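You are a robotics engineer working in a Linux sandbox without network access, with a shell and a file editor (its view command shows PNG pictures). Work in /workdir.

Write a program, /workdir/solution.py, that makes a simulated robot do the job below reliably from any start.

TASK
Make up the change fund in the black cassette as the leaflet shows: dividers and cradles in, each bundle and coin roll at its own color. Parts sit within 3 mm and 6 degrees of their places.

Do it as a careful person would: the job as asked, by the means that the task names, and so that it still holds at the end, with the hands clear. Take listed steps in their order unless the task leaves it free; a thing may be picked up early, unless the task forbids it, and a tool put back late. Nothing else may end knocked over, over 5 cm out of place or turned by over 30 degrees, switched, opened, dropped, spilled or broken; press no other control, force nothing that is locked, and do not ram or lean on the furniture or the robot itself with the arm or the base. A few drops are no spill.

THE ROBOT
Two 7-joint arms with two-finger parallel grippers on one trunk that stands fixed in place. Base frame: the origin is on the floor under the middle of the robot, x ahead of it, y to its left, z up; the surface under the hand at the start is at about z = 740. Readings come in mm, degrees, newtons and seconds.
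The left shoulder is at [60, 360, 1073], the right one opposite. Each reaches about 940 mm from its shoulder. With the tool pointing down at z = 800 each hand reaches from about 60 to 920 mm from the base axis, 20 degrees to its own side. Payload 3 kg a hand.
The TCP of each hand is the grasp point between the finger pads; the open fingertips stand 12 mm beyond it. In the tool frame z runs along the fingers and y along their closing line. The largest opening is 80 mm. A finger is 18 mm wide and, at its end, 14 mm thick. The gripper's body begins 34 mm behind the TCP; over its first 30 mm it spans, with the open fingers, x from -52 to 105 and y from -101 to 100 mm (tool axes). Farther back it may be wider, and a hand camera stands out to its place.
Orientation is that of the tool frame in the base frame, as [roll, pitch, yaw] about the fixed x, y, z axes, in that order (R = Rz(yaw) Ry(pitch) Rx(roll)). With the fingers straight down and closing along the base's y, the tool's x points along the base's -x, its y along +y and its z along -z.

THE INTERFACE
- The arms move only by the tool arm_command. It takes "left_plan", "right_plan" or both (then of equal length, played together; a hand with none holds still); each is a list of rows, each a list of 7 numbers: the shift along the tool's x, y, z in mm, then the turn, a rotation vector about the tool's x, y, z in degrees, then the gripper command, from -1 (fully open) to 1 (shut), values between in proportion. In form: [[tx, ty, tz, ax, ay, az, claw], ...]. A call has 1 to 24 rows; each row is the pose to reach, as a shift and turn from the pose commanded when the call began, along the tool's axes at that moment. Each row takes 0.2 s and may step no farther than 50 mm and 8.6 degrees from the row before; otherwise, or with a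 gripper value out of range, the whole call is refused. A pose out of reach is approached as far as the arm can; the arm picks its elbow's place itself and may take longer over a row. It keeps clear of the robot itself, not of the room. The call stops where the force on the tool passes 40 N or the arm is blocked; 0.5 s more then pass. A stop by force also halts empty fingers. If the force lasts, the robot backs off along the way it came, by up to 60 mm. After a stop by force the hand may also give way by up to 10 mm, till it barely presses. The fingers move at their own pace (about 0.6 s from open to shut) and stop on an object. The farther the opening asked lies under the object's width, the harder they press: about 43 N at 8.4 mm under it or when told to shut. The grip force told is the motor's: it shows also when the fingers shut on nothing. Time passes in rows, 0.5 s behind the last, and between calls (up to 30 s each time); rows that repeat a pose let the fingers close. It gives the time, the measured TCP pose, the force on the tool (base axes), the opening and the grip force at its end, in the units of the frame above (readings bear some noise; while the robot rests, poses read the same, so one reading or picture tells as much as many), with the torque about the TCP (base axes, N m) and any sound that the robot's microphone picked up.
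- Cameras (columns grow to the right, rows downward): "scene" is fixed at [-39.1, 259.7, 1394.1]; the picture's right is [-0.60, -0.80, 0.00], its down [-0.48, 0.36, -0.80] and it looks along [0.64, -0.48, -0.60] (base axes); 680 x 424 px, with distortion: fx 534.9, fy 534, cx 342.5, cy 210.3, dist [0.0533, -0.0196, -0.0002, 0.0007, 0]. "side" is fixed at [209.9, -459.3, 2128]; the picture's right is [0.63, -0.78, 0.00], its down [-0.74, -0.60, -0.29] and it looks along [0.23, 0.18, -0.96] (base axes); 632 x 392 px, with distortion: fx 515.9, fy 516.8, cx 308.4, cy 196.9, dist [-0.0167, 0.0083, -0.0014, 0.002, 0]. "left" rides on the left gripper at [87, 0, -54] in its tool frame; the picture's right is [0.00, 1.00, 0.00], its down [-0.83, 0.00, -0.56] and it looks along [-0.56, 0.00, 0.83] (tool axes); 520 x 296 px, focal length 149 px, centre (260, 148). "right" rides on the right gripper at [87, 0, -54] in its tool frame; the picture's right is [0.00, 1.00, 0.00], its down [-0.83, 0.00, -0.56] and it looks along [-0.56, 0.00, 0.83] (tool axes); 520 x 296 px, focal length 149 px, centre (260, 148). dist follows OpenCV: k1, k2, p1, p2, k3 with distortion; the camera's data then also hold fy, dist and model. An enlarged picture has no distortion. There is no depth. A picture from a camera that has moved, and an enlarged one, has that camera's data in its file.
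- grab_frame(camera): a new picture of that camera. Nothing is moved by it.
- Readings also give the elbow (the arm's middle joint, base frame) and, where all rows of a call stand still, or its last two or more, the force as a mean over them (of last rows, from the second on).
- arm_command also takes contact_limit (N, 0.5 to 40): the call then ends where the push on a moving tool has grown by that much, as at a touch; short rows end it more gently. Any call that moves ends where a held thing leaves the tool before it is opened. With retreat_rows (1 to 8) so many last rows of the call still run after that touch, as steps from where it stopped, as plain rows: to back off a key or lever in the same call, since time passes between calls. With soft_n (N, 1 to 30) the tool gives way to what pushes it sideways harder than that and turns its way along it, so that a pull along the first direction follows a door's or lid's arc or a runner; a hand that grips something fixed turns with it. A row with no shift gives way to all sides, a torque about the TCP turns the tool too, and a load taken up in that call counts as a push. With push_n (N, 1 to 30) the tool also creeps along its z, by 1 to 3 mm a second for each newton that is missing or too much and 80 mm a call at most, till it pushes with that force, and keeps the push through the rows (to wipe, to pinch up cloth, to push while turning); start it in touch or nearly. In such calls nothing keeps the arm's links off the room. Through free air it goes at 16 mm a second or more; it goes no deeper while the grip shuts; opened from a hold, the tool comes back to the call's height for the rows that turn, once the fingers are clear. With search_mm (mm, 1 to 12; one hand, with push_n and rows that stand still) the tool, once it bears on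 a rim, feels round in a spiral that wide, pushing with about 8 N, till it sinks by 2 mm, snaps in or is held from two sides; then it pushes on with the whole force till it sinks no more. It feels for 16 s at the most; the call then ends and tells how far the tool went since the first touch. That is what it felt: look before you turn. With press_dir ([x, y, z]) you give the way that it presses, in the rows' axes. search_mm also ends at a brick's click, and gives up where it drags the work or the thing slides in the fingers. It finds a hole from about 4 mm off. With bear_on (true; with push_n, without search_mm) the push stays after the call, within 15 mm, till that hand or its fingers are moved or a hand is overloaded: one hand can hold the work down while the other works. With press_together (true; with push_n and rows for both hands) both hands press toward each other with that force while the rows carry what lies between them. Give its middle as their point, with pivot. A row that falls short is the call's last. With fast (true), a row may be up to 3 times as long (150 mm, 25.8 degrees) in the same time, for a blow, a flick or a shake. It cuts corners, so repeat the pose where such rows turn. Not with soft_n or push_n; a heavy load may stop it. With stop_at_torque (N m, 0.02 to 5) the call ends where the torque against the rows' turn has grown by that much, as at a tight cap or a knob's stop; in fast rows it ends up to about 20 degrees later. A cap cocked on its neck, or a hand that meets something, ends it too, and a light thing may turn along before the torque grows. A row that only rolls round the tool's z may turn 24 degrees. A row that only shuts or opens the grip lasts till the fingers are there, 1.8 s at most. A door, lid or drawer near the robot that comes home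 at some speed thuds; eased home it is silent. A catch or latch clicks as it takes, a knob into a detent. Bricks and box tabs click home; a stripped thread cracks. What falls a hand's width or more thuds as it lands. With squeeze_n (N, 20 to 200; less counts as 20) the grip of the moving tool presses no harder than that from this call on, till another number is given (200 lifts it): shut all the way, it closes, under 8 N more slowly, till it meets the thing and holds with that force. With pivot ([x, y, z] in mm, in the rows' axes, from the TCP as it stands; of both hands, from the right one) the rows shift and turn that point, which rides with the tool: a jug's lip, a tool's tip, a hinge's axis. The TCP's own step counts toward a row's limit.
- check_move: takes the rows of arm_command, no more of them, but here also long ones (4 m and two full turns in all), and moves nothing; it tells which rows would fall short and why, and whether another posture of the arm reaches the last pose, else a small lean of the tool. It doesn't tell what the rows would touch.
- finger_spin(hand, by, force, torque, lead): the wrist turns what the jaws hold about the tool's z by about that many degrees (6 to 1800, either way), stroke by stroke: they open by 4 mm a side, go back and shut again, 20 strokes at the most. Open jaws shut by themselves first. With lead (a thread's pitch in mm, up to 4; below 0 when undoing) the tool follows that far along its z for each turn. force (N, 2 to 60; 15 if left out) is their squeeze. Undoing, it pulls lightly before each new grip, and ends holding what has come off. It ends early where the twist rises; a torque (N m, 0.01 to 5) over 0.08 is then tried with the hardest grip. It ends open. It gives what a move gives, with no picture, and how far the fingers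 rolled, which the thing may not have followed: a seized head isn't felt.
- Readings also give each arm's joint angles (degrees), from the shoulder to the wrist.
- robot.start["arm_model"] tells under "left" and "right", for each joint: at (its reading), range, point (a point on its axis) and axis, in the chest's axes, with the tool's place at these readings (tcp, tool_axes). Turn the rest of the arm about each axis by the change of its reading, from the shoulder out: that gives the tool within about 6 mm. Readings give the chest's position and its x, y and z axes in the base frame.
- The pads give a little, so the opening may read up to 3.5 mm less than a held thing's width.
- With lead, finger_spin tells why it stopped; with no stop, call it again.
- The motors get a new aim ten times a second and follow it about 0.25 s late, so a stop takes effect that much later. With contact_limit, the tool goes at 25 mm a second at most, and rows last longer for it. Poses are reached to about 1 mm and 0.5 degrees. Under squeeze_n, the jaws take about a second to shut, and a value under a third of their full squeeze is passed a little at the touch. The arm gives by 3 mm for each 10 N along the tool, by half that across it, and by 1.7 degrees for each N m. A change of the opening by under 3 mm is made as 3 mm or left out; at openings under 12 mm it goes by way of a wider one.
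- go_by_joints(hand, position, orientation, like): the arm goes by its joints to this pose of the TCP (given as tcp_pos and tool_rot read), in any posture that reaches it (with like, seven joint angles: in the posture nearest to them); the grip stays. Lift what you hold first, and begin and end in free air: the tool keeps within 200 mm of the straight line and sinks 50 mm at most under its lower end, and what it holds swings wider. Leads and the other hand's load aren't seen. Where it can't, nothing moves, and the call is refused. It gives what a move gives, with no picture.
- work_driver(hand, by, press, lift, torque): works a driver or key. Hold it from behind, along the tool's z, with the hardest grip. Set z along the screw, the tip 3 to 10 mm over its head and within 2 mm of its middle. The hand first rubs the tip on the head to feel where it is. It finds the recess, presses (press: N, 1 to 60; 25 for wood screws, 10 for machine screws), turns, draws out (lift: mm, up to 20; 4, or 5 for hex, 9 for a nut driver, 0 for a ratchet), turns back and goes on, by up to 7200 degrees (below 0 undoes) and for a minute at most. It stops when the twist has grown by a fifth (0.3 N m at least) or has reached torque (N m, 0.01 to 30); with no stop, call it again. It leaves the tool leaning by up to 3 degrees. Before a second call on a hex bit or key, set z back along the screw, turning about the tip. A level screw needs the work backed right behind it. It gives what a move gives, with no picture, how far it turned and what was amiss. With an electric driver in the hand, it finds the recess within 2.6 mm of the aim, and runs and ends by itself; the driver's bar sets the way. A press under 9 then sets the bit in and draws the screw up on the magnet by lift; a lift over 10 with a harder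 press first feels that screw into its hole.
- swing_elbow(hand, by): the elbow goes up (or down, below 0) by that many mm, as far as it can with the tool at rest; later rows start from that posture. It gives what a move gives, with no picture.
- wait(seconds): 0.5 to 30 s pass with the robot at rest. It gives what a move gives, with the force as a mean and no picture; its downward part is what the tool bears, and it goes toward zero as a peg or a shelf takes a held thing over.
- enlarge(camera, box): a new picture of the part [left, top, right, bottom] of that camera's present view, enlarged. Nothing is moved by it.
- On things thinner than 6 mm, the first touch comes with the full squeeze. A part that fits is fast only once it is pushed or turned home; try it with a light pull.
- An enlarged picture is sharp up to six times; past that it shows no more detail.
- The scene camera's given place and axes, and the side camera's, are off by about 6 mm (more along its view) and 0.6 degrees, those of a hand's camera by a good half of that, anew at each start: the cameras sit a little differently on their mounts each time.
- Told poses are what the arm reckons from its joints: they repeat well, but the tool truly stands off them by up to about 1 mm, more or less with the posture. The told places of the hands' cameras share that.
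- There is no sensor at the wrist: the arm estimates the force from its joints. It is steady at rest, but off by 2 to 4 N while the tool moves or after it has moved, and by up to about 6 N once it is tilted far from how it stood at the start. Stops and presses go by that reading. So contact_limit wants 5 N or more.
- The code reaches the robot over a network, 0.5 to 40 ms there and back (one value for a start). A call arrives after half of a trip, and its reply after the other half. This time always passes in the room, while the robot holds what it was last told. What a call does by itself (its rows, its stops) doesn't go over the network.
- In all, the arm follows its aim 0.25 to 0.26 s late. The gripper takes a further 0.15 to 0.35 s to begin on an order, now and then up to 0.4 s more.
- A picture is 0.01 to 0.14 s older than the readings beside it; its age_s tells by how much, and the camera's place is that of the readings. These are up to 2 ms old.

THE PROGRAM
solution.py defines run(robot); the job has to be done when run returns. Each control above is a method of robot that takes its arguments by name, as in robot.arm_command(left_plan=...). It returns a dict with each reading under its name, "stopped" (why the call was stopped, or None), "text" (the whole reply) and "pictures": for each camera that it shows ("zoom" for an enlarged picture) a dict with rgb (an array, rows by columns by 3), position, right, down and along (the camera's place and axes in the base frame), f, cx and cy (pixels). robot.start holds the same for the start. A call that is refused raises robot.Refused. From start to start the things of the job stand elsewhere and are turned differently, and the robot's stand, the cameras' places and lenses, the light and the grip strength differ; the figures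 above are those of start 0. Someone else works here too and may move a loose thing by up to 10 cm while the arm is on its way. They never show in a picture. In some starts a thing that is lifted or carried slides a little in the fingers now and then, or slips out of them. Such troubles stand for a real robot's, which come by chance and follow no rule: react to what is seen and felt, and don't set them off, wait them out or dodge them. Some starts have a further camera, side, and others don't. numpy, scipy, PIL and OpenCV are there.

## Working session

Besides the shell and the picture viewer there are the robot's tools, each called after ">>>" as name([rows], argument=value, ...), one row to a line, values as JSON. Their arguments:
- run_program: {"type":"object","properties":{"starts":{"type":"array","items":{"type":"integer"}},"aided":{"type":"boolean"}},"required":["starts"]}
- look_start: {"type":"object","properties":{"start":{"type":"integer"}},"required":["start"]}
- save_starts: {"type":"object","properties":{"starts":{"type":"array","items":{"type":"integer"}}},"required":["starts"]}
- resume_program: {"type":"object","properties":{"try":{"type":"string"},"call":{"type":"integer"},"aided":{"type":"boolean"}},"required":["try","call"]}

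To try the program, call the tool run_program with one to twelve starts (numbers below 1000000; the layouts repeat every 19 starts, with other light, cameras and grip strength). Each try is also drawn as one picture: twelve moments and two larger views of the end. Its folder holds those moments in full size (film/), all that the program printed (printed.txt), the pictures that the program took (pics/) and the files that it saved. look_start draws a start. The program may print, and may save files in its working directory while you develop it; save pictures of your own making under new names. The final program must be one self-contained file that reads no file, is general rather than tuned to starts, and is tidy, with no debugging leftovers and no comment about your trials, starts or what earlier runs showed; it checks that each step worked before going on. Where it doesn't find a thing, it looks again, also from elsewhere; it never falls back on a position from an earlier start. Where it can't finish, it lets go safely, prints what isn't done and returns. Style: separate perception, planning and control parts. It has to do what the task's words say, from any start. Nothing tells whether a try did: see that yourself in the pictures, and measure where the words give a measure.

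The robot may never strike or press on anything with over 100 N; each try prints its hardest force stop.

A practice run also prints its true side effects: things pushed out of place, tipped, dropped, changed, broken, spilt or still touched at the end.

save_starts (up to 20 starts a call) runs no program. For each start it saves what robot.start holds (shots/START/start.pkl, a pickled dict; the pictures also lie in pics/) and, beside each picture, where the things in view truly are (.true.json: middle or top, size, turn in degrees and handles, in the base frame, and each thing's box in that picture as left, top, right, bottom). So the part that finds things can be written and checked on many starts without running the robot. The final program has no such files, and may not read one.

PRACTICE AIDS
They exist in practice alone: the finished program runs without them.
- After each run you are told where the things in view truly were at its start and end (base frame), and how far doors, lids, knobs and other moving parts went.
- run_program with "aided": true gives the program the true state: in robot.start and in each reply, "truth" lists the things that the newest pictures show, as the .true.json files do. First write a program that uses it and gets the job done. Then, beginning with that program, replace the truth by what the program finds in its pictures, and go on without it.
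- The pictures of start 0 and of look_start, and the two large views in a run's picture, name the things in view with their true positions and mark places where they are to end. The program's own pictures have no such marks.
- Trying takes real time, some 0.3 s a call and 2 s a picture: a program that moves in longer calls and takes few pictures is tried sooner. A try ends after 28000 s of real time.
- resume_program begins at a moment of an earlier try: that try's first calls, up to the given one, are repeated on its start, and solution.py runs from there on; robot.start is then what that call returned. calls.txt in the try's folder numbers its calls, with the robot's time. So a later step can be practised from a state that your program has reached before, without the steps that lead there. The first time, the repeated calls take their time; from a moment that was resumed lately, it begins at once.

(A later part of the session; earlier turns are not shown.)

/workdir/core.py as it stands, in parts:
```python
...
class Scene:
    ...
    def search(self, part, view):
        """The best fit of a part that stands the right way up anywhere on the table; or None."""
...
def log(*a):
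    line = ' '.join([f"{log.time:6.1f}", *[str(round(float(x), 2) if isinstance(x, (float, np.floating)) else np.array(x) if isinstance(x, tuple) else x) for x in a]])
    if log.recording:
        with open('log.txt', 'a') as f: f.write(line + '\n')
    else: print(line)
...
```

```bash
cd /workdir; cat > odd.py <<'E'
# prints the unusual lines of runs' logs
import sys,re,glob,numpy as np
for run in sorted(sum((glob.glob(f'runs/{a}*') for a in sys.argv[1:]),[])):
    print('#####',run); cur=''; said=False
    for l in open(run+'/log.txt'):
        l=re.sub(r' +',' ',l.strip()).replace('[ ','['); l=re.sub(r'the force on the tool changed by as much.*','contact',l); l=re.sub(r' s=[\d.]+| e=-?\d+','',l)
        w=l.split()
        if len(w)<2: continue
        if w[1]=='==': cur=l; said=False; continue
        q=re.search(r'q=([\d.]+)',l); q=float(q.group(1)) if q else None
        e=re.search(r'ERR \[([^]]*)\]',l); e=np.abs(np.array(e.group(1).split(),float)).max() if e else 0
        nums=lambda i:np.array(re.findall(r'\[([^]]*)\]',l)[i].split(),float)
        k=w[1]; odd=k in('SETBACK','DROP','explored','examined','handover','set','push','astray','way','MOVED')
        if k=='stop:': odd='contact' not in l
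        if k=='leaflet': odd=q is None or q<.7
        if k=='cassette': odd=q is not None and (np.abs(nums(0)[:3]).max()>2.5)
        if k=='survey': odd=(q is None or q<.6 or e>4) and cur==''
        if k=='track': odd=q<.62 or e>2.5
        if k=='in': odd=float(w[3])<.55 or e>2.5 or np.abs(nums(0)).max()>3
        if k=='pick': odd=float(w[w.index('cost')+1])>2.5
        if k=='sunk': odd=abs(nums(0)[2])>2
        if k in('result','FINAL'): odd=nums(0)[0]>2.2 or nums(0)[1]>4
        if odd:
            if not said and cur: print(cur); said=True
            print('  ',l[:150])
E
python3 odd.py 014
```

```text
##### runs/014_start0
   26.9 survey divider q=0.83 c=1.00 [964.3 14.3 767.2 -0.6 -0. -2.8] ERR [417.3 -23.7 0.2] yaw -2 tilt 0
   26.9 survey divider q=0.82 c=0.84 [836.5 -53.8 766.9 -0.1 -0.5 -85.9] ERR [291.5 -15.8 -0.1] yaw -85 tilt 0
   60.8 survey orange cradle q=0.73 c=0.93 [396.6 -412. 753.1 -0.1 -0.1 1.7] ERR [-1.4 -5. 0.1] yaw 90 tilt 0
60.8 == divider
   83.9 track divider q=0.45 c=0.98 [0.4 2.3 2. -1.9 -2.2 -0.3] ERR [291.9 -13.5 1.9] yaw -85 tilt 0
   83.9 way up [69, 56, 55, 74, 66, 74, 59]
   83.9 way up [69, 56, 55, 74, 66, 74, 59]
   83.9 explored divider q=0.53 c=0.82 [839. -60.6 783.6 1.2 -13.6 -85.3] ERR [294. -22.6 16.6] yaw -84 tilt 0
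   83.9 way up [69, 56, 55, 74, 66, 74, 59]
   83.9 way up [69, 56, 55, 74, 66, 74, 59]
   83.9 explored divider q=0.53 c=0.82 [839. -60.6 783.6 1.2 -13.6 -85.3] ERR [294. -22.6 16.6] yaw -84 tilt 0
   124.1 track divider q=0.17 c=0.39 [-7.3 -0.4 -0.5 -0.5 0.3 -0.2] ERR [365.9 -22.7 -0.4] yaw -2 tilt 0
   170.8 way up [1105, 699, 701, 699, 701, 262, 701]
   170.8 examined divider [545.2 -37.6 767.2 0.1 0.1 -1. ] ERR [0.2 0.4 0.2] yaw 0 tilt 0
199.6 == divider
   222.6 way up [224, 119, 128, -11, 45, 103, 114]
   222.6 explored divider q=0.68 c=0.81 [941.9 46.1 791.7 173.1 9.8 -164.9] ERR [315.9 201.1 21.7] yaw 15 tilt 0
   251.5 track divider q=0.12 c=0.13 [-8.2 -2.7 -3. 1.1 -0.2 0.4] ERR [307.6 198.4 18.7] yaw 15 tilt 0
   277.4 track divider q=0.07 c=0.09 [0.5 -0.5 -0.7 1.6 -0.2 0.2] ERR [338.5 168.4 -3.5] yaw -3 tilt 0
   323.7 way up [1158, 693, 695, 693, 693, 693, 695]
   323.7 examined divider [545.8 0.3 766.8 0.1 -0. -0.9] ERR [-0.2 0.3 -0.2] yaw 0 tilt 0
351.0 == divider
   372.1 sunk [-0.05 -0.38 30.22 0.12 0.04 -0.19]
   381.9 astray [-0.62 -0.15 -3.99 0.11 -0.06 0.02] F [-1.3 2.2 5.4]
471.4 == red cradle
   487.4 in hand 0.93 [0.7 -0. 0.9 -0. -7.7 -0.1] ERR [-0.4 0.9 -0.8] yaw 90 tilt 8
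680.9 == purple bundle
   726.6 track divider q=0.40 c=0.32 [-0.2 -1.3 0.6 -3.1 0.1 -0. ] ERR [-1.8 0.1 0.6] yaw -0 tilt 0
##### runs/014_start15
93.7 == divider
   115.0 astray [-0.6 0.21 -4.04 -0.11 0.12 0.17] F [-2.7 -1.4 6.8]
120.3 == divider
   141.3 astray [-0.57 -0.16 -4.13 -0.05 -0.14 0.04] F [-2.9 -1.1 8.3]
201.6 == blue cradle
   212.0 stop: stopped in row 5 (right hand): the held thing left the tool; the commanded pose is now the measured one miss [76.37 -30.06 8.78 0.34 0.08 
   212.0 DROP blue cradle [653.34 -366.65 801.19]
   212.0 SETBACK it slipped out of the fingers
   224.7 way up [572, 299, 295, 297, 297, 291, 297]
   224.7 way up [572, 299, 295, 297, 297, 291, 297]
   224.7 explored blue cradle q=0.79 c=1.00 [615. -384. 753.3 0.6 -0.1 36.7] ERR [1. -0. 0.3] yaw 90 tilt 0
   245.4 way up [844, 260, 357, 391, 359, 361, 361]
   245.4 examined blue cradle [615.3 -383.9 753. 0.3 -0.1 36.7] ERR [1.3 0.1 0. ] yaw 90 tilt 0
315.2 == green roll
   315.2 pick right [0. 0. 9.81] [0.12 0. -0.99] cost 3.1 opening 34.4
338.2 == blue roll
   338.2 pick right [-22. 0. 5.58] [0.36 0. -0.93] cost 9.1 opening 37.7
   350.8 SETBACK it cannot be put in as it is held
   350.8 set down [490. -120. 757.43]
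   373.8 way up [345]
   373.8 explored blue roll q=0.94 c=0.96 [514.8 -119.8 750.9 -174.3 -0.1 0.4] ERR [0.8 0.2 -0.1] yaw -90 tilt 90
   391.6 way up [364]
   391.6 examined blue roll [514.5 -119.8 751.7 -1.4 0.1 0.4] ERR [0.5 0.2 0.7] yaw -90 tilt 90
469.0 == red bundle
   493.9 astray [-2.04 0.25 -3.45 0.12 -0.04 0.09] F [0.1 -0.9 4.5]
527.0 == purple bundle
   568.5 track divider q=0.64 c=0.72 [-9.8 -1.3 -0.1 -4.1 0.3 -0.3] ERR [-9.5 -1.5 0.8] yaw 0 tilt 0
   568.5 FINAL divider [9.47 4.24]
   568.5 track divider q=0.47 c=0.47 [0.9 0.9 -0.7 3.1 0. -0. ] ERR [1.5 1.3 -0.2] yaw 0 tilt 0
##### runs/014_start3
   27.6 survey divider q=0.72 c=1.00 [642.4 170.9 766.7 0. 0.2 28.7] ERR [-6.6 -4.1 -0.3] yaw 3 tilt 0
   59.0 survey green roll q=0.73 c=0.76 [694.2 -323.8 754.2 -0. -0. 4.8] ERR [-4.8 -0.8 0.2] yaw 88 tilt 90
123.9 == divider
   143.7 astray [-0.67 0.29 -4.37 -0.18 -0.22 0.04] F [-3.5 0.9 8.3]
148.9 == orange cradle
   158.7 track orange cradle q=0.05 c=0.00 [-0.6 -0. 0.2 -1.2 1.5 -0. ] ERR [35.7 -82.7 -0.1] yaw -89 tilt 0
   158.7 SETBACK it is not where it was seen
   169.1 way up [543, 275, 275, 276, 276, 276, 276]
   169.1 explored orange cradle q=0.80 c=1.00 [385.4 -341. 752.8 0.4 0. -84.3] ERR [0.4 0. -0.2] yaw 90 tilt 0
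   186.3 way up [592, 256, 258, 256, 258, 261, 258]
   186.3 examined orange cradle [385.4 -340.8 752.9 -0.2 -0.3 -84.4] ERR [0.4 0.2 -0.1] yaw 90 tilt 0
310.7 == green roll
   329.0 sunk [0.16 -0.2 6.19 0.02 -0.37 -0.24]
   333.0 in hand 0.67 [0.5 0.2 -0.7 -0. -5.6 -0.1] ERR [-0. 0.9 0.9] yaw -89 tilt 96
472.7 == purple bundle
   516.4 track divider q=0.90 c=0.80 [2.9 -0.7 3.6 -0.3 -0.4 -0. ] ERR [2.5 -0.2 3.6] yaw 0 tilt 0
   516.4 FINAL divider [5. 0.77]
##### runs/014_start5
   27.2 survey divider q=0.72 c=1.00 [697.2 69.1 767. 0.1 -0.2 12.7] ERR [5.2 -0.9 0. ] yaw -0 tilt 0
   59.1 survey orange cradle q=0.90 c=0.87 [578.8 -523.4 752.7 -0. -0.8 -1.9] ERR [-10.2 0.6 -0.3] yaw -90 tilt 0
120.5 == divider
   139.7 sunk [-0.5 -0.09 28.34 -0.04 -0.33 0.21]
   143.7 in hand 0.93 [0.7 -0.2 0.1 -0. -3.8 -0.2] ERR [0.6 -0.3 -0. ] yaw 0 tilt 4
   159.1 sunk [-2.24 -1.27 23.96 -0.09 -0.38 -0.16]
   163.2 in hand 0.82 [-1.2 -0.2 0.4 0.1 5.3 0.1] ERR [0.4 0.6 1.1] yaw 0 tilt 6
   169.7 astray [0.72 0.55 -4.4 0.13 -0.08 0.06] F [-2.9 0. 7.8]
206.3 == green cradle
   219.0 stop: stopped in row 7 (right hand): the held thing left the tool; the commanded pose is now the measured one miss [89.2 -326.78 -9.68 0.39 0. -
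   219.0 DROP green cradle [585.44 -590.95 813.2 ]
   219.0 SETBACK it slipped out of the fingers
   232.1 way up [666, 354, 370, 370, 368, 370, 368]
   232.1 explored green cradle q=0.86 c=1.00 [587.3 -647.6 752.5 -0.4 0.4 -146.4] ERR [0.3 0.4 -0.5] yaw -89 tilt 0
   251.5 way up [745, 350, 352, 355, 352, 352, 352]
   251.5 examined green cradle [587.3 -647.6 752.2 -0.3 -0.1 -146.5] ERR [0.3 0.4 -0.8] yaw -90 tilt 0
422.8 == blue bundle
   442.0 in hand 0.99 [0.2 -0. 4.5 -0. -0.3 -0. ] ERR [0.7 0.5 -0.3] yaw 0 tilt 1
508.0 == purple bundle
   553.7 FINAL divider [3.87 7.7 ]
##### runs/014_start6
   31.2 survey divider q=0.85 c=0.81 [902.5 146.5 767.1 0.1 0.1 90.4] ERR [154.5 25.5 0.1] yaw 73 tilt 0
63.5 == divider
   86.8 way up [260, 414, 416, 410, 416, 208, 414]
   86.8 way up [192, 59, 73, 79, 23, 79, 61]
   86.8 explored divider q=0.76 c=0.97 [725.7 193.2 767. 0.1 0.2 -163. ] ERR [-0.3 -0.8 0. ] yaw 0 tilt 0
   113.2 way up [1087, 671, 671, 671, 673, 673, 673]
   113.2 examined divider [725.9 193.1 767.7 0.1 0. -162.8] ERR [-0.1 -0.9 0.7] yaw 0 tilt 0
286.3 == orange roll
   303.0 sunk [0.85 0.58 9.75 0.26 -0.3 -0.18]
##### runs/014_start8
99.7 == divider
   117.6 sunk [-0.11 -0.48 30.98 -0.04 -0.19 0.05]
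132.7 == divider
   163.5 sunk [0.26 0.02 31.15 -0.16 -0.07 -0.09]
461.7 == purple bundle
   509.8 FINAL divider [2.99 1.01]
   509.8 track divider q=0.46 c=0.43 [-0.4 -1.1 0.9 -3.4 -0.3 0.1] ERR [-0.7 -1.7 0.5] yaw 0 tilt 0
```

```bash
cd /workdir && ls && wc -l src/* && cat build.sh && cat src/0_head.py src/1_*.py
```

```text
__pycache__
build.sh
col.py
core.py
dbg.py
dev.py
ed.py
lg.sh
lib0.py
m_cas.py
m_cr.py
m_rack.py
m_roll.py
meas.py
mont.py
odd.py
off.py
pics
runs
shots
show.py
solution.py
src
src_v1
src_v2
start0
t1.py
t2.py
t3.py
v
x1.py
x2.py
x3.py
    16 src/0_head.py
   126 src/1_geometry.py
   330 src/2_models.py
   743 src/3_perception.py
   395 src/4_planning.py
   145 src/5_control.py
   347 src/6_job.py
  2102 total
#!/bin/bash
# build.sh [extra dev files...] | build.sh final
cd /workdir
cat src/[0-9]_*.py dbg.py > core.py
if [ "$1" = final ]; then cat src/[0-9]_*.py | grep -v '#dbg$' > solution.py; else cat core.py "$@" > solution.py; fi
python3 -m py_compile solution.py
"""Makes up the change fund: dividers, cradles, coin rolls and bill bundles go into the cassette.

The file has five parts: geometry, models of the things, perception, planning and control,
followed by the job that ties them together. Lengths are in mm, angles in degrees, and
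poses are 4 x 4 matrices in the robot's base frame unless their name says otherwise.
"""
import contextlib
import heapq
import itertools
from dataclasses import dataclass, field
from functools import cache, cached_property

import cv2
import numpy as np
from scipy.spatial.transform import Rotation


# ======================================================================================
# Geometry
# ======================================================================================

X, Y, Z = np.eye(3)


def pose(position=(0, 0, 0), turn=(0, 0, 0)):
    """The pose with this position and this rotation vector."""
    result = np.eye(4)
    result[:3, :3] = cv2.Rodrigues(np.radians(np.asarray(turn, float)))[0]
    result[:3, 3] = position
    return result


def pose_from_axes(position, axes):
    result = pose(position)
    result[:3, :3] = Rotation.from_matrix(axes).as_matrix()
    return result


def inverse(frame):
    result = np.eye(4)
    result[:3, :3] = frame[:3, :3].T
    result[:3, 3] = -frame[:3, :3].T @ frame[:3, 3]
    return result


def transform(frame, points):
    return np.asarray(points, float) @ frame[:3, :3].T + frame[:3, 3]


def rotation_vector(matrix):
    return Rotation.from_matrix(matrix).as_rotvec(degrees=True)


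def offset(start, end):
    """Shift and turn from start to end, along the axes of start."""
    step = inverse(start) @ end
    return np.concatenate([step[:3, 3], rotation_vector(step[:3, :3])])


def nudged(frame, step):
    """The pose shifted and turned about its own origin, along the base axes."""
    result = pose(turn=step[3:6]) @ frame
    result[:3, 3] = frame[:3, 3] + step[:3]
    return result


def departure(frame, guess):
    """Shift and turn from the guess to the pose, along the base axes."""
    return np.concatenate([frame[:3, 3] - guess[:3, 3], rotation_vector(frame[:3, :3] @ guess[:3, :3].T)])


def aligning(direction, goal):
    """The least turn that brings the direction onto the goal."""
    return pose(turn=Rotation.align_vectors(goal, direction)[0].as_rotvec(degrees=True))


def between(start, end, share):
    step = offset(start, end) * share
    return start @ pose(step[:3], step[3:])


def shifted(frame, shift):
    """The pose moved along the base axes."""
    return pose(shift) @ frame


def raised(frame, height):
    return shifted(frame, (0, 0, height))


def at_height(frame, z):
    return raised(frame, z - frame[2, 3])


def heading(direction):
    return np.degrees(np.arctan2(direction[1], direction[0]))


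def angle_between(first, second):
    return np.degrees(np.arccos(np.clip(unit(first) @ unit(second), -1, 1)))


def wrapped(angle):
    return (angle + 180) % 360 - 180


def unit(vectors):
    return vectors / np.maximum(np.linalg.norm(vectors, axis=-1, keepdims=True), 1e-9)


def grid(*axes):
    return np.array(list(itertools.product(*axes)), float)


def box(x, y, z):
    """A box as its lowest and its highest corner, from its extent along each axis."""
    return np.array([sorted(x), sorted(y), sorted(z)], float).T


def box_corners(corners):
    return grid(*corners.T)


def entry_shares(starts, rays, boxes, margin):
    """After what share of its length each ray enters one of the boxes, grown by the margin; inf if it does not."""
    starts, rays = starts[..., None, :], np.where(np.abs(rays) < 1e-9, 1e-9, rays)[:, None]
    low, high = (boxes[:, 0] - margin - starts) / rays, (boxes[:, 1] + margin - starts) / rays
    enters, leaves = np.minimum(low, high).max(2), np.maximum(low, high).min(2)
    return np.where((enters < leaves) & (leaves > 0), enters, np.inf).min(1)


def blocked(points, eye, boxes, margin):
    """Which points one of the boxes, grown by the margin, hides from the eye."""
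    return entry_shares(points, eye - points, boxes, margin) < 1


def box_distance(points, boxes):
    """Distance of each point to the nearest box; below zero inside one."""
    excess = np.maximum(boxes[:, 0] - points[:, None], points[:, None] - boxes[:, 1])
    outside = np.linalg.norm(np.maximum(excess, 0), axis=2)
    return (outside + np.minimum(excess.max(2), 0)).min(1)
```

```bash
cd /workdir && cat src/2_*.py
```

```text
# ======================================================================================
# Models of the things and of the hand
# ======================================================================================

TABLE_Z = 740.0
HUES = {"red": 0, "orange": 22, "yellow": 49, "green": 141, "blue": 225, "purple": 261}
COLORS = tuple(HUES)

BILL_FLOOR = 8.0
POCKET_FLOOR = 12.0
CASSETTE_TRAY = 22.0
CASSETTE_WALL = 42.0
SLOT_YS = (75.0, 104.0, 46.0)
BAY_YS = (118.5, 89.5, 60.5, 31.5)
POCKETS = ((48.5, -95.0), (48.5, -27.0), (-48.5, -95.0), (-48.5, -27.0))
CRADLE_FLOOR = 14.6
RACK_SLOTS, RACK_PITCH = 7, 38.0
LEAFLET_TILT = 33.0
HOLDER_FLOOR = 5.0  # of the rack and of the rolls' tray
ROLL_SIZES = {"red": (77.0, 19.55), "blue": (79.0, 21.7), "green": (69.0, 18.4), "orange": (71.0, 24.76)}

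FINGERTIP = 12.0
FINGER_PROFILE = ((12.0, 14.4), (-5.5, 14.6), (-23.0, 25.5), (-34.0, 25.5))  # tool z, thickness
HAND_BODY = np.array([box((-24, 24), (-101, 101), (-110, -34)),
                      box((-52, -24), (-20, 20), (-80, -38)),
                      box((24, 105), (-18, 18), (-95, -44))])


@dataclass
class Edges:
    """Points along edges, each with its direction and the normals of the two faces that meet there."""
    points: np.ndarray
    directions: np.ndarray
    normals: np.ndarray
    outline_only: np.ndarray

    @classmethod
    def along(cls, lines, spacing):
        rows = []
        for start, end, first, second, outline_only in lines:
            start, end = np.array(start, float), np.array(end, float)
            count = max(1, round(np.linalg.norm(end - start) / spacing))
            for share in (np.arange(count) + 0.5) / count:
                rows.append((start + share * (end - start), unit(end - start), (first, second), outline_only))
        return cls(*(np.array(column) for column in zip(*rows)))

    def faces_seen(self, eyes):
        depth = (self.normals * self.points[:, None]).sum(2)
        return (eyes @ self.normals[:, i].T > depth[:, i] for i in (0, 1))

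    def outlining(self, eyes):
        """Which points lie on the outline as seen from each eye."""
        return np.logical_xor(*self.faces_seen(eyes))

    def facing(self, eyes):
        """Which points show as an edge from each eye, if nothing stands before them."""
        first, second = self.faces_seen(eyes)
        return np.where(self.outline_only, first ^ second, first | second)


class Shape:
    """What a thing looks like and the room it takes, in its own frame: x along it, z up."""

    def __init__(self, kind, size, boxes, bold_lines, fine_lines, spots, color=None):
        self.kind, self.color = kind, color
        self.look = color or ("grey" if kind == "divider" else kind)  # the material that gives it away
        self.size = np.array(size, float)
        self.boxes = np.array(boxes)
        self.bold = Edges.along(bold_lines, max(size) / 8)
        spacing = max(2.5, max(size) / 70)
        self.edges = Edges.along(bold_lines + fine_lines, spacing)
        self.is_bold = np.arange(len(self.edges.points)) < len(Edges.along(bold_lines, spacing).points)
        self.spots, self.spot_normals = (np.array([spot[i] for spot in spots], float) for i in (0, 1))
        self.spot_labels = [spot[2] for spot in spots]

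    def __str__(self):
        return f"{self.color} {self.kind}" if self.color else self.kind

    @cached_property
    def corners(self):
        return np.vstack([box_corners(corners) for corners in self.boxes])

    @cached_property
    def bounds(self):
        return np.array([[self.corners.min(0), self.corners.max(0)]])

    @cached_property
    def radius(self):
        return np.linalg.norm(self.corners, axis=1).max()

    @cached_property
    def surface(self):
        return np.vstack([box_surface(corners, 6.0) for corners in self.boxes])

    @cached_property
    def core(self):
        """Points well inside it."""
        points = self.bounds[0, 0] + np.ptp(self.bounds[0], axis=0) * grid(np.linspace(0.06, 0.94, 12), *[(0.3, 0.5, 0.7)] * 2)
        return points[box_distance(points, self.boxes) < 0]


def line(start, end, first, second=None, outline_only=False):
    return start, end, first, first if second is None else second, outline_only


def rectangle_lines(x, y, z):
    corners = [(x[0], y[0], z), (x[1], y[0], z), (x[1], y[1], z), (x[0], y[1], z)]
    return [line(corners[i - 1], corners[i], Z) for i in range(4)]


def box_lines(corners):
    lines = []
    for axis in range(3):
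        first, second = (axis + 1) % 3, (axis + 2) % 3
        for i, j in itertools.product((0, 1), repeat=2):
            ends = corners.copy()
            ends[:, first], ends[:, second] = corners[i, first], corners[j, second]
            lines.append(line(*ends, np.eye(3)[first] * (2 * i - 1), np.eye(3)[second] * (2 * j - 1)))
    return lines


def box_surface(corners, spacing):
    counts = np.ceil((corners[1] - corners[0]) / spacing).astype(int) + 1
    points = grid(*(np.linspace(low, high, n) for low, high, n in zip(*corners, counts)))
    return points[(np.isclose(points, corners[0]) | np.isclose(points, corners[1])).any(1)]


def mirrored(lines, *axes):
    """The lines together with their mirror images across these axes."""
    for axis in axes:
        flip = 1 - 2 * axis
        lines = lines + [(a * flip, b * flip, m * flip, n * flip, only) for a, b, m, n, only in lines]
    return lines


def around(middle, half):
    return middle - half, middle + half


def cassette_shape():
    """The origin lies under its middle; the bill box is on the +y side, its color tabs at -x."""
    floor, tray, wall = POCKET_FLOOR, CASSETTE_TRAY, CASSETTE_WALL
    boxes = [box((-100, 100), (-135, 15), (0, floor)), box((-100, 100), (15, 135), (0, BILL_FLOOR)),
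             box((-100, 100), (15, 23), (0, wall)), box((-100, 100), (127, 135), (0, wall)),
             box((-3, 3), (-135, 15), (0, tray))]
    boxes += [box((-100, 100), y, (0, tray)) for y in ((-135, -115.5), (-74.5, -47.5), (-6.5, 15))]
    for side in (-1, 1):
        boxes += [box((94 * side, 100 * side), (-135, 15), (0, tray)),
                  box((88.5 * side, 100 * side), (15, 135), (0, wall))]
        boxes += [box((81 * side, 100 * side), around(y, 11.65), (0, wall - 1)) for y in BAY_YS]
    bold = mirrored([line((100, 15, wall), (100, 135, wall), Z, X),
                     line((100, -135, tray), (100, 15, tray), Z, X),
                     line((100, -135, 0), (100, 135, 0), -Z, X)], X)
    bold += [line((-100, 135, wall), (100, 135, wall), Z, Y), line((-100, 135, 0), (100, 135, 0), -Z, Y),
             line((-100, -135, tray), (100, -135, tray), Z, -Y), line((-100, -135, 0), (100, -135, 0), -Z, -Y)]
    fine = [line((-100, 15, wall), (100, 15, wall), Z, -Y)]
    spots = [((x, y, wall), Z, "dark") for x, y in grid((-60, 0, 60, 94), (19, 131))]
    spots += [((x, y, tray), Z, "dark") for x, y in grid((-70, 0, 70), (-126, -61, 4))]
    for x, y in POCKETS:
        bold += rectangle_lines(around(x, 35.05), around(y, 15.05), floor + 0.8)
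        fine += rectangle_lines(around(x, 45.5), around(y, 20.5), tray - 1)
        spots += [((x + dx, y, floor), Z, "vivid") for dx in (-20, 0, 20)]
    for y in BAY_YS:
        bold += rectangle_lines((-98, -85), around(y, 8.55), wall + 0.75)
        fine += mirrored([line((81, y - 8, wall - 1), (81, y + 8, wall - 1), Z)], X)
        spots += [((-91.5, y, wall), Z, "vivid")]
    return Shape("cassette", (200, 270, wall), boxes, bold, fine, spots)


def divider_shape():
    body, ridge = box((-80, 80), (-6, 6), (-22, 19)), box((-77, 77), (-3, 3), (-22, 22))
    tongues = box((-88, 88), (-2.5, 2.5), (-20, 17.6))
    bold = mirrored([line((-80, 6, 19), (80, 6, 19), unit(Y + Z), Y), line((-80, 6, -21), (80, 6, -21), -Z, Y)], Y)
    bold += mirrored([line((88, 2.5, -20), (88, 2.5, 17.6), X, Y), line((80, 6, -20), (80, 6, 19), X, Y),
                      line((80, 2.5, 17.6), (88, 2.5, 17.6), Z, Y), line((80, 0, 19), (80, 6, 19), Z, X),
                      line((88, 0, 17.6), (88, 2.5, 17.6), Z, X)], X, Y)
    fine = mirrored([line((0, 3, 22), (77, 3, 22), Z, unit(Y + Z)), line((77, 0, 22), (77, 3, 22), Z, unit(X + Z)),
                     line((77, 3, 22), (80, 6, 19), unit(X + Z), unit(Y + Z)),
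                     line((88, 0, -20), (88, 2.5, -20), -Z, X), line((80, 2.5, -20), (88, 2.5, -20), -Z, Y)], X, Y)
    spots = []
    for x, side in grid(np.linspace(-72, 72, 9), (-1, 1)):
        spots += [((x, 0, 22 * side), Z * side, "grey"), ((x, 6 * side, 8), Y * side, "grey")]
    return Shape("divider", (176, 12, 44), [body, ridge, tongues], bold, fine, spots)


def bundle_shape(color):
    body = box((-78, 78), (-5.4, 5.4), (-33, 33))
    band = mirrored([line((25, 0, 33), (25, 5.4, 33), Z), line((25, 5.4, 0), (25, 5.4, 33), Y)], X, Y, Z)
    spots = []
    for x, side in grid((-70, -50, -32, -19, -7, 7, 19, 32, 50, 70), (-1, 1)):
        label = color if abs(x) < 25 else "paper"
        spots += [((x, 0, 33 * side), Z * side, label)]
        spots += [((x, 5.4 * side, z), Y * side, label) for z in (-27, 27)]
    return Shape("bundle", (156, 10.8, 66), [body], box_lines(body) + band, [], spots, color)


def cradle_shape(color):
    length, diameter = ROLL_SIZES[color]
    end, side, floor = length / 2 + 1, diameter / 2 + 0.75, CRADLE_FLOOR - 13
    boxes = [box((-45, 45), (-20, 20), (-11, floor))]
    for i, j in grid((-1, 1), (-1, 1)):
        boxes += [box((16 * i, 45 * i), (side * j, 20 * j), (-11, 12.5)),
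                  box((end * i, 45 * i), (-20, 20), (-11, 12.5))]
    bold = mirrored([line((17, 20, 13), (45, 20, 13), Z, Y), line((45, 0, 13), (45, 20, 13), Z, X),
                     line((0, 20, -10.5), (45, 20, -10.5), -Z, Y), line((45, 0, -10.5), (45, 20, -10.5), -Z, X),
                     line((45, 20, -10.5), (45, 20, 13), X, Y), line((0, 20, floor), (16, 20, floor), Z, Y),
                     line((16, 20, floor), (16, 20, 12), -X, Y), line((16, side, 12), (16, 20, 12), Z, -X)], X, Y)
    fine = mirrored([line((16, side, 12), (end, side, 12), Z, -Y), line((end, 0, 12), (end, side, 12), Z, -X),
                     line((16, side, floor), (16, 20, floor), Z), line((16, side, floor), (16, side, 12), -X, -Y),
                     line((16, side, floor), (end, side, floor), Z), line((end, 0, floor), (end, side, floor), Z)], X, Y)
    spots = []
    for x, j in grid((-40, -22, 22, 40), (-1, 1)):
        spots += [((x, 16 * j, 13), Z, color), ((x / 2, 10 * j, floor), Z, color),
                  ((x, 20 * j, -4), Y * j, color), ((x, 20 * j, 8), Y * j, color), ((x, 14 * j, -13), -Z, color)]
    return Shape("cradle", (90, 40, 26), boxes, bold, fine, spots, color)


def roll_shape(color):
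    length, diameter = ROLL_SIZES[color]
    half, radius, step = length / 2, diameter / 2, np.radians(15)

    def radial(angle):
        return np.array([0, np.cos(angle), np.sin(angle)])

    bold, fine, spots = [], [], []
    for k, angle in enumerate(np.arange(24) * step):
        normal, before, after = radial(angle), radial(angle - step / 2), radial(angle + step / 2)

        def arc(x, r, *normals, outline_only=False):
            return mirrored([line(X * x + r * before, X * x + r * after, *normals, outline_only=outline_only)], X)

        bevel, flank = unit(normal + X), normal * radius
        bold += [line(flank - X * (half - 3), flank + X * (half - 3), before, after, True)]
        rims = arc(half - 1.2, radius, normal, bevel, outline_only=True)
        rims += arc(half, radius - 1.2, bevel, X, outline_only=True)
        rings = arc(0.777 * half, radius, normal)
        (fine if k % 2 else bold).extend(rims + rings)
        fine += arc(0.708 * half, radius, normal)
        if k % 3 == 0:
            spots += [(X * share * half + flank, normal, color) for share in (-0.88, -0.64, 0, 0.64, 0.88)]
    body = box((-half, half), around(0, radius), around(0, radius))
    return Shape("roll", (length, diameter, diameter), [body], bold, fine, spots, color)


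def rack_shape(slots):
    body = box((-60, 60), around(0, slots * RACK_PITCH / 2 + 1), (0, 20))
    return Shape("rack", body[1] - body[0], [body], box_lines(body), [], [((0, 0, 20), Z, "grey")])


def leaflet_shape():
    """The origin is the middle of its lower edge; z runs up the sheet, which faces -x and has its stand behind."""
    width, height = 450.0, 320.0
    sheet = box((0, 160), around(0, width / 2), (0, height))
    corners = [(0, -width / 2, 0), (0, width / 2, 0), (0, width / 2, height), (0, -width / 2, height)]
    lines = [line(corners[i - 1], corners[i], -X) for i in range(4)]
    spots = [((0, y, z), -X, "white") for y, z in grid((-218, 218), (6, 80, 160, 240))]
    spots += [((0, y, 6), -X, "white") for y in (-140, -70, 0, 70, 140)]
    return Shape("leaflet", (3, width, height), [sheet], lines, [], spots)


def finger_boxes(opening):
    return np.array([box((-11, 11), (side * opening / 2, side * (opening / 2 + thickness)), (front, back))
                     for side in (-1, 1)
                     for (front, _), (back, thickness) in zip(FINGER_PROFILE, FINGER_PROFILE[1:])])


@cache
def finger_points(opening):
    depths, thicknesses = np.array(FINGER_PROFILE[::-1]).T
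    points = []
    for side, x, z, share in grid((-1, 1), (-9, 0, 9), np.linspace(-34, FINGERTIP, 13), (0, 0.5, 1)):
        points.append((x, side * (opening / 2 + share * np.interp(z, depths, thicknesses)), z))
    return np.array(points)


HAND_BODY_POINTS = np.vstack([box_surface(corners, 9.0) for corners in HAND_BODY])


def hand_points(opening):
    return np.vstack([finger_points(opening), HAND_BODY_POINTS])


@dataclass(eq=False)
class Thing:
    """A thing with its pose as last seen; a part also has its place, as a pose in the cassette."""
    shape: Shape
    frame: np.ndarray = None
    place: np.ndarray = None
    seated: bool = False
    lost_at: np.ndarray = None  # where it was last, while its pose is not known

    def __str__(self):
        return str(self.shape)

    @property
    def position(self):
        return self.frame[:3, 3]

    @property
    def corners(self):
        return transform(self.frame, self.shape.corners)

    def lose(self):
        self.lost_at, self.frame, self.seated = self.position, None, False


def distance_to(points, things, limit):
    """The least distance of the points to these things, if it is under the limit; below zero inside one."""
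    middle = points.mean(0)
    radius = np.linalg.norm(points - middle, axis=1).max()
    for thing in things:
        if np.linalg.norm(thing.position - middle) - thing.shape.radius - radius > limit:
            continue
        local = transform(inverse(thing.frame), points)
        near = local[box_distance(local, thing.shape.bounds) < max(limit, 0)]
        if len(near):
            limit = min(limit, box_distance(near, thing.shape.boxes).min())
    return limit


def distance_inside(points, things):
    """How deep each point lies in one of these things; below zero outside them all."""
    depths = [-box_distance(transform(inverse(thing.frame), points), thing.shape.boxes) for thing in things]
    return np.max([np.full(len(points), -1.0), *depths], 0)


def clearance(points, things):
    """The least distance of the points to the table and to these things."""
    return distance_to(points, things, points[:, 2].min() - TABLE_Z)
```

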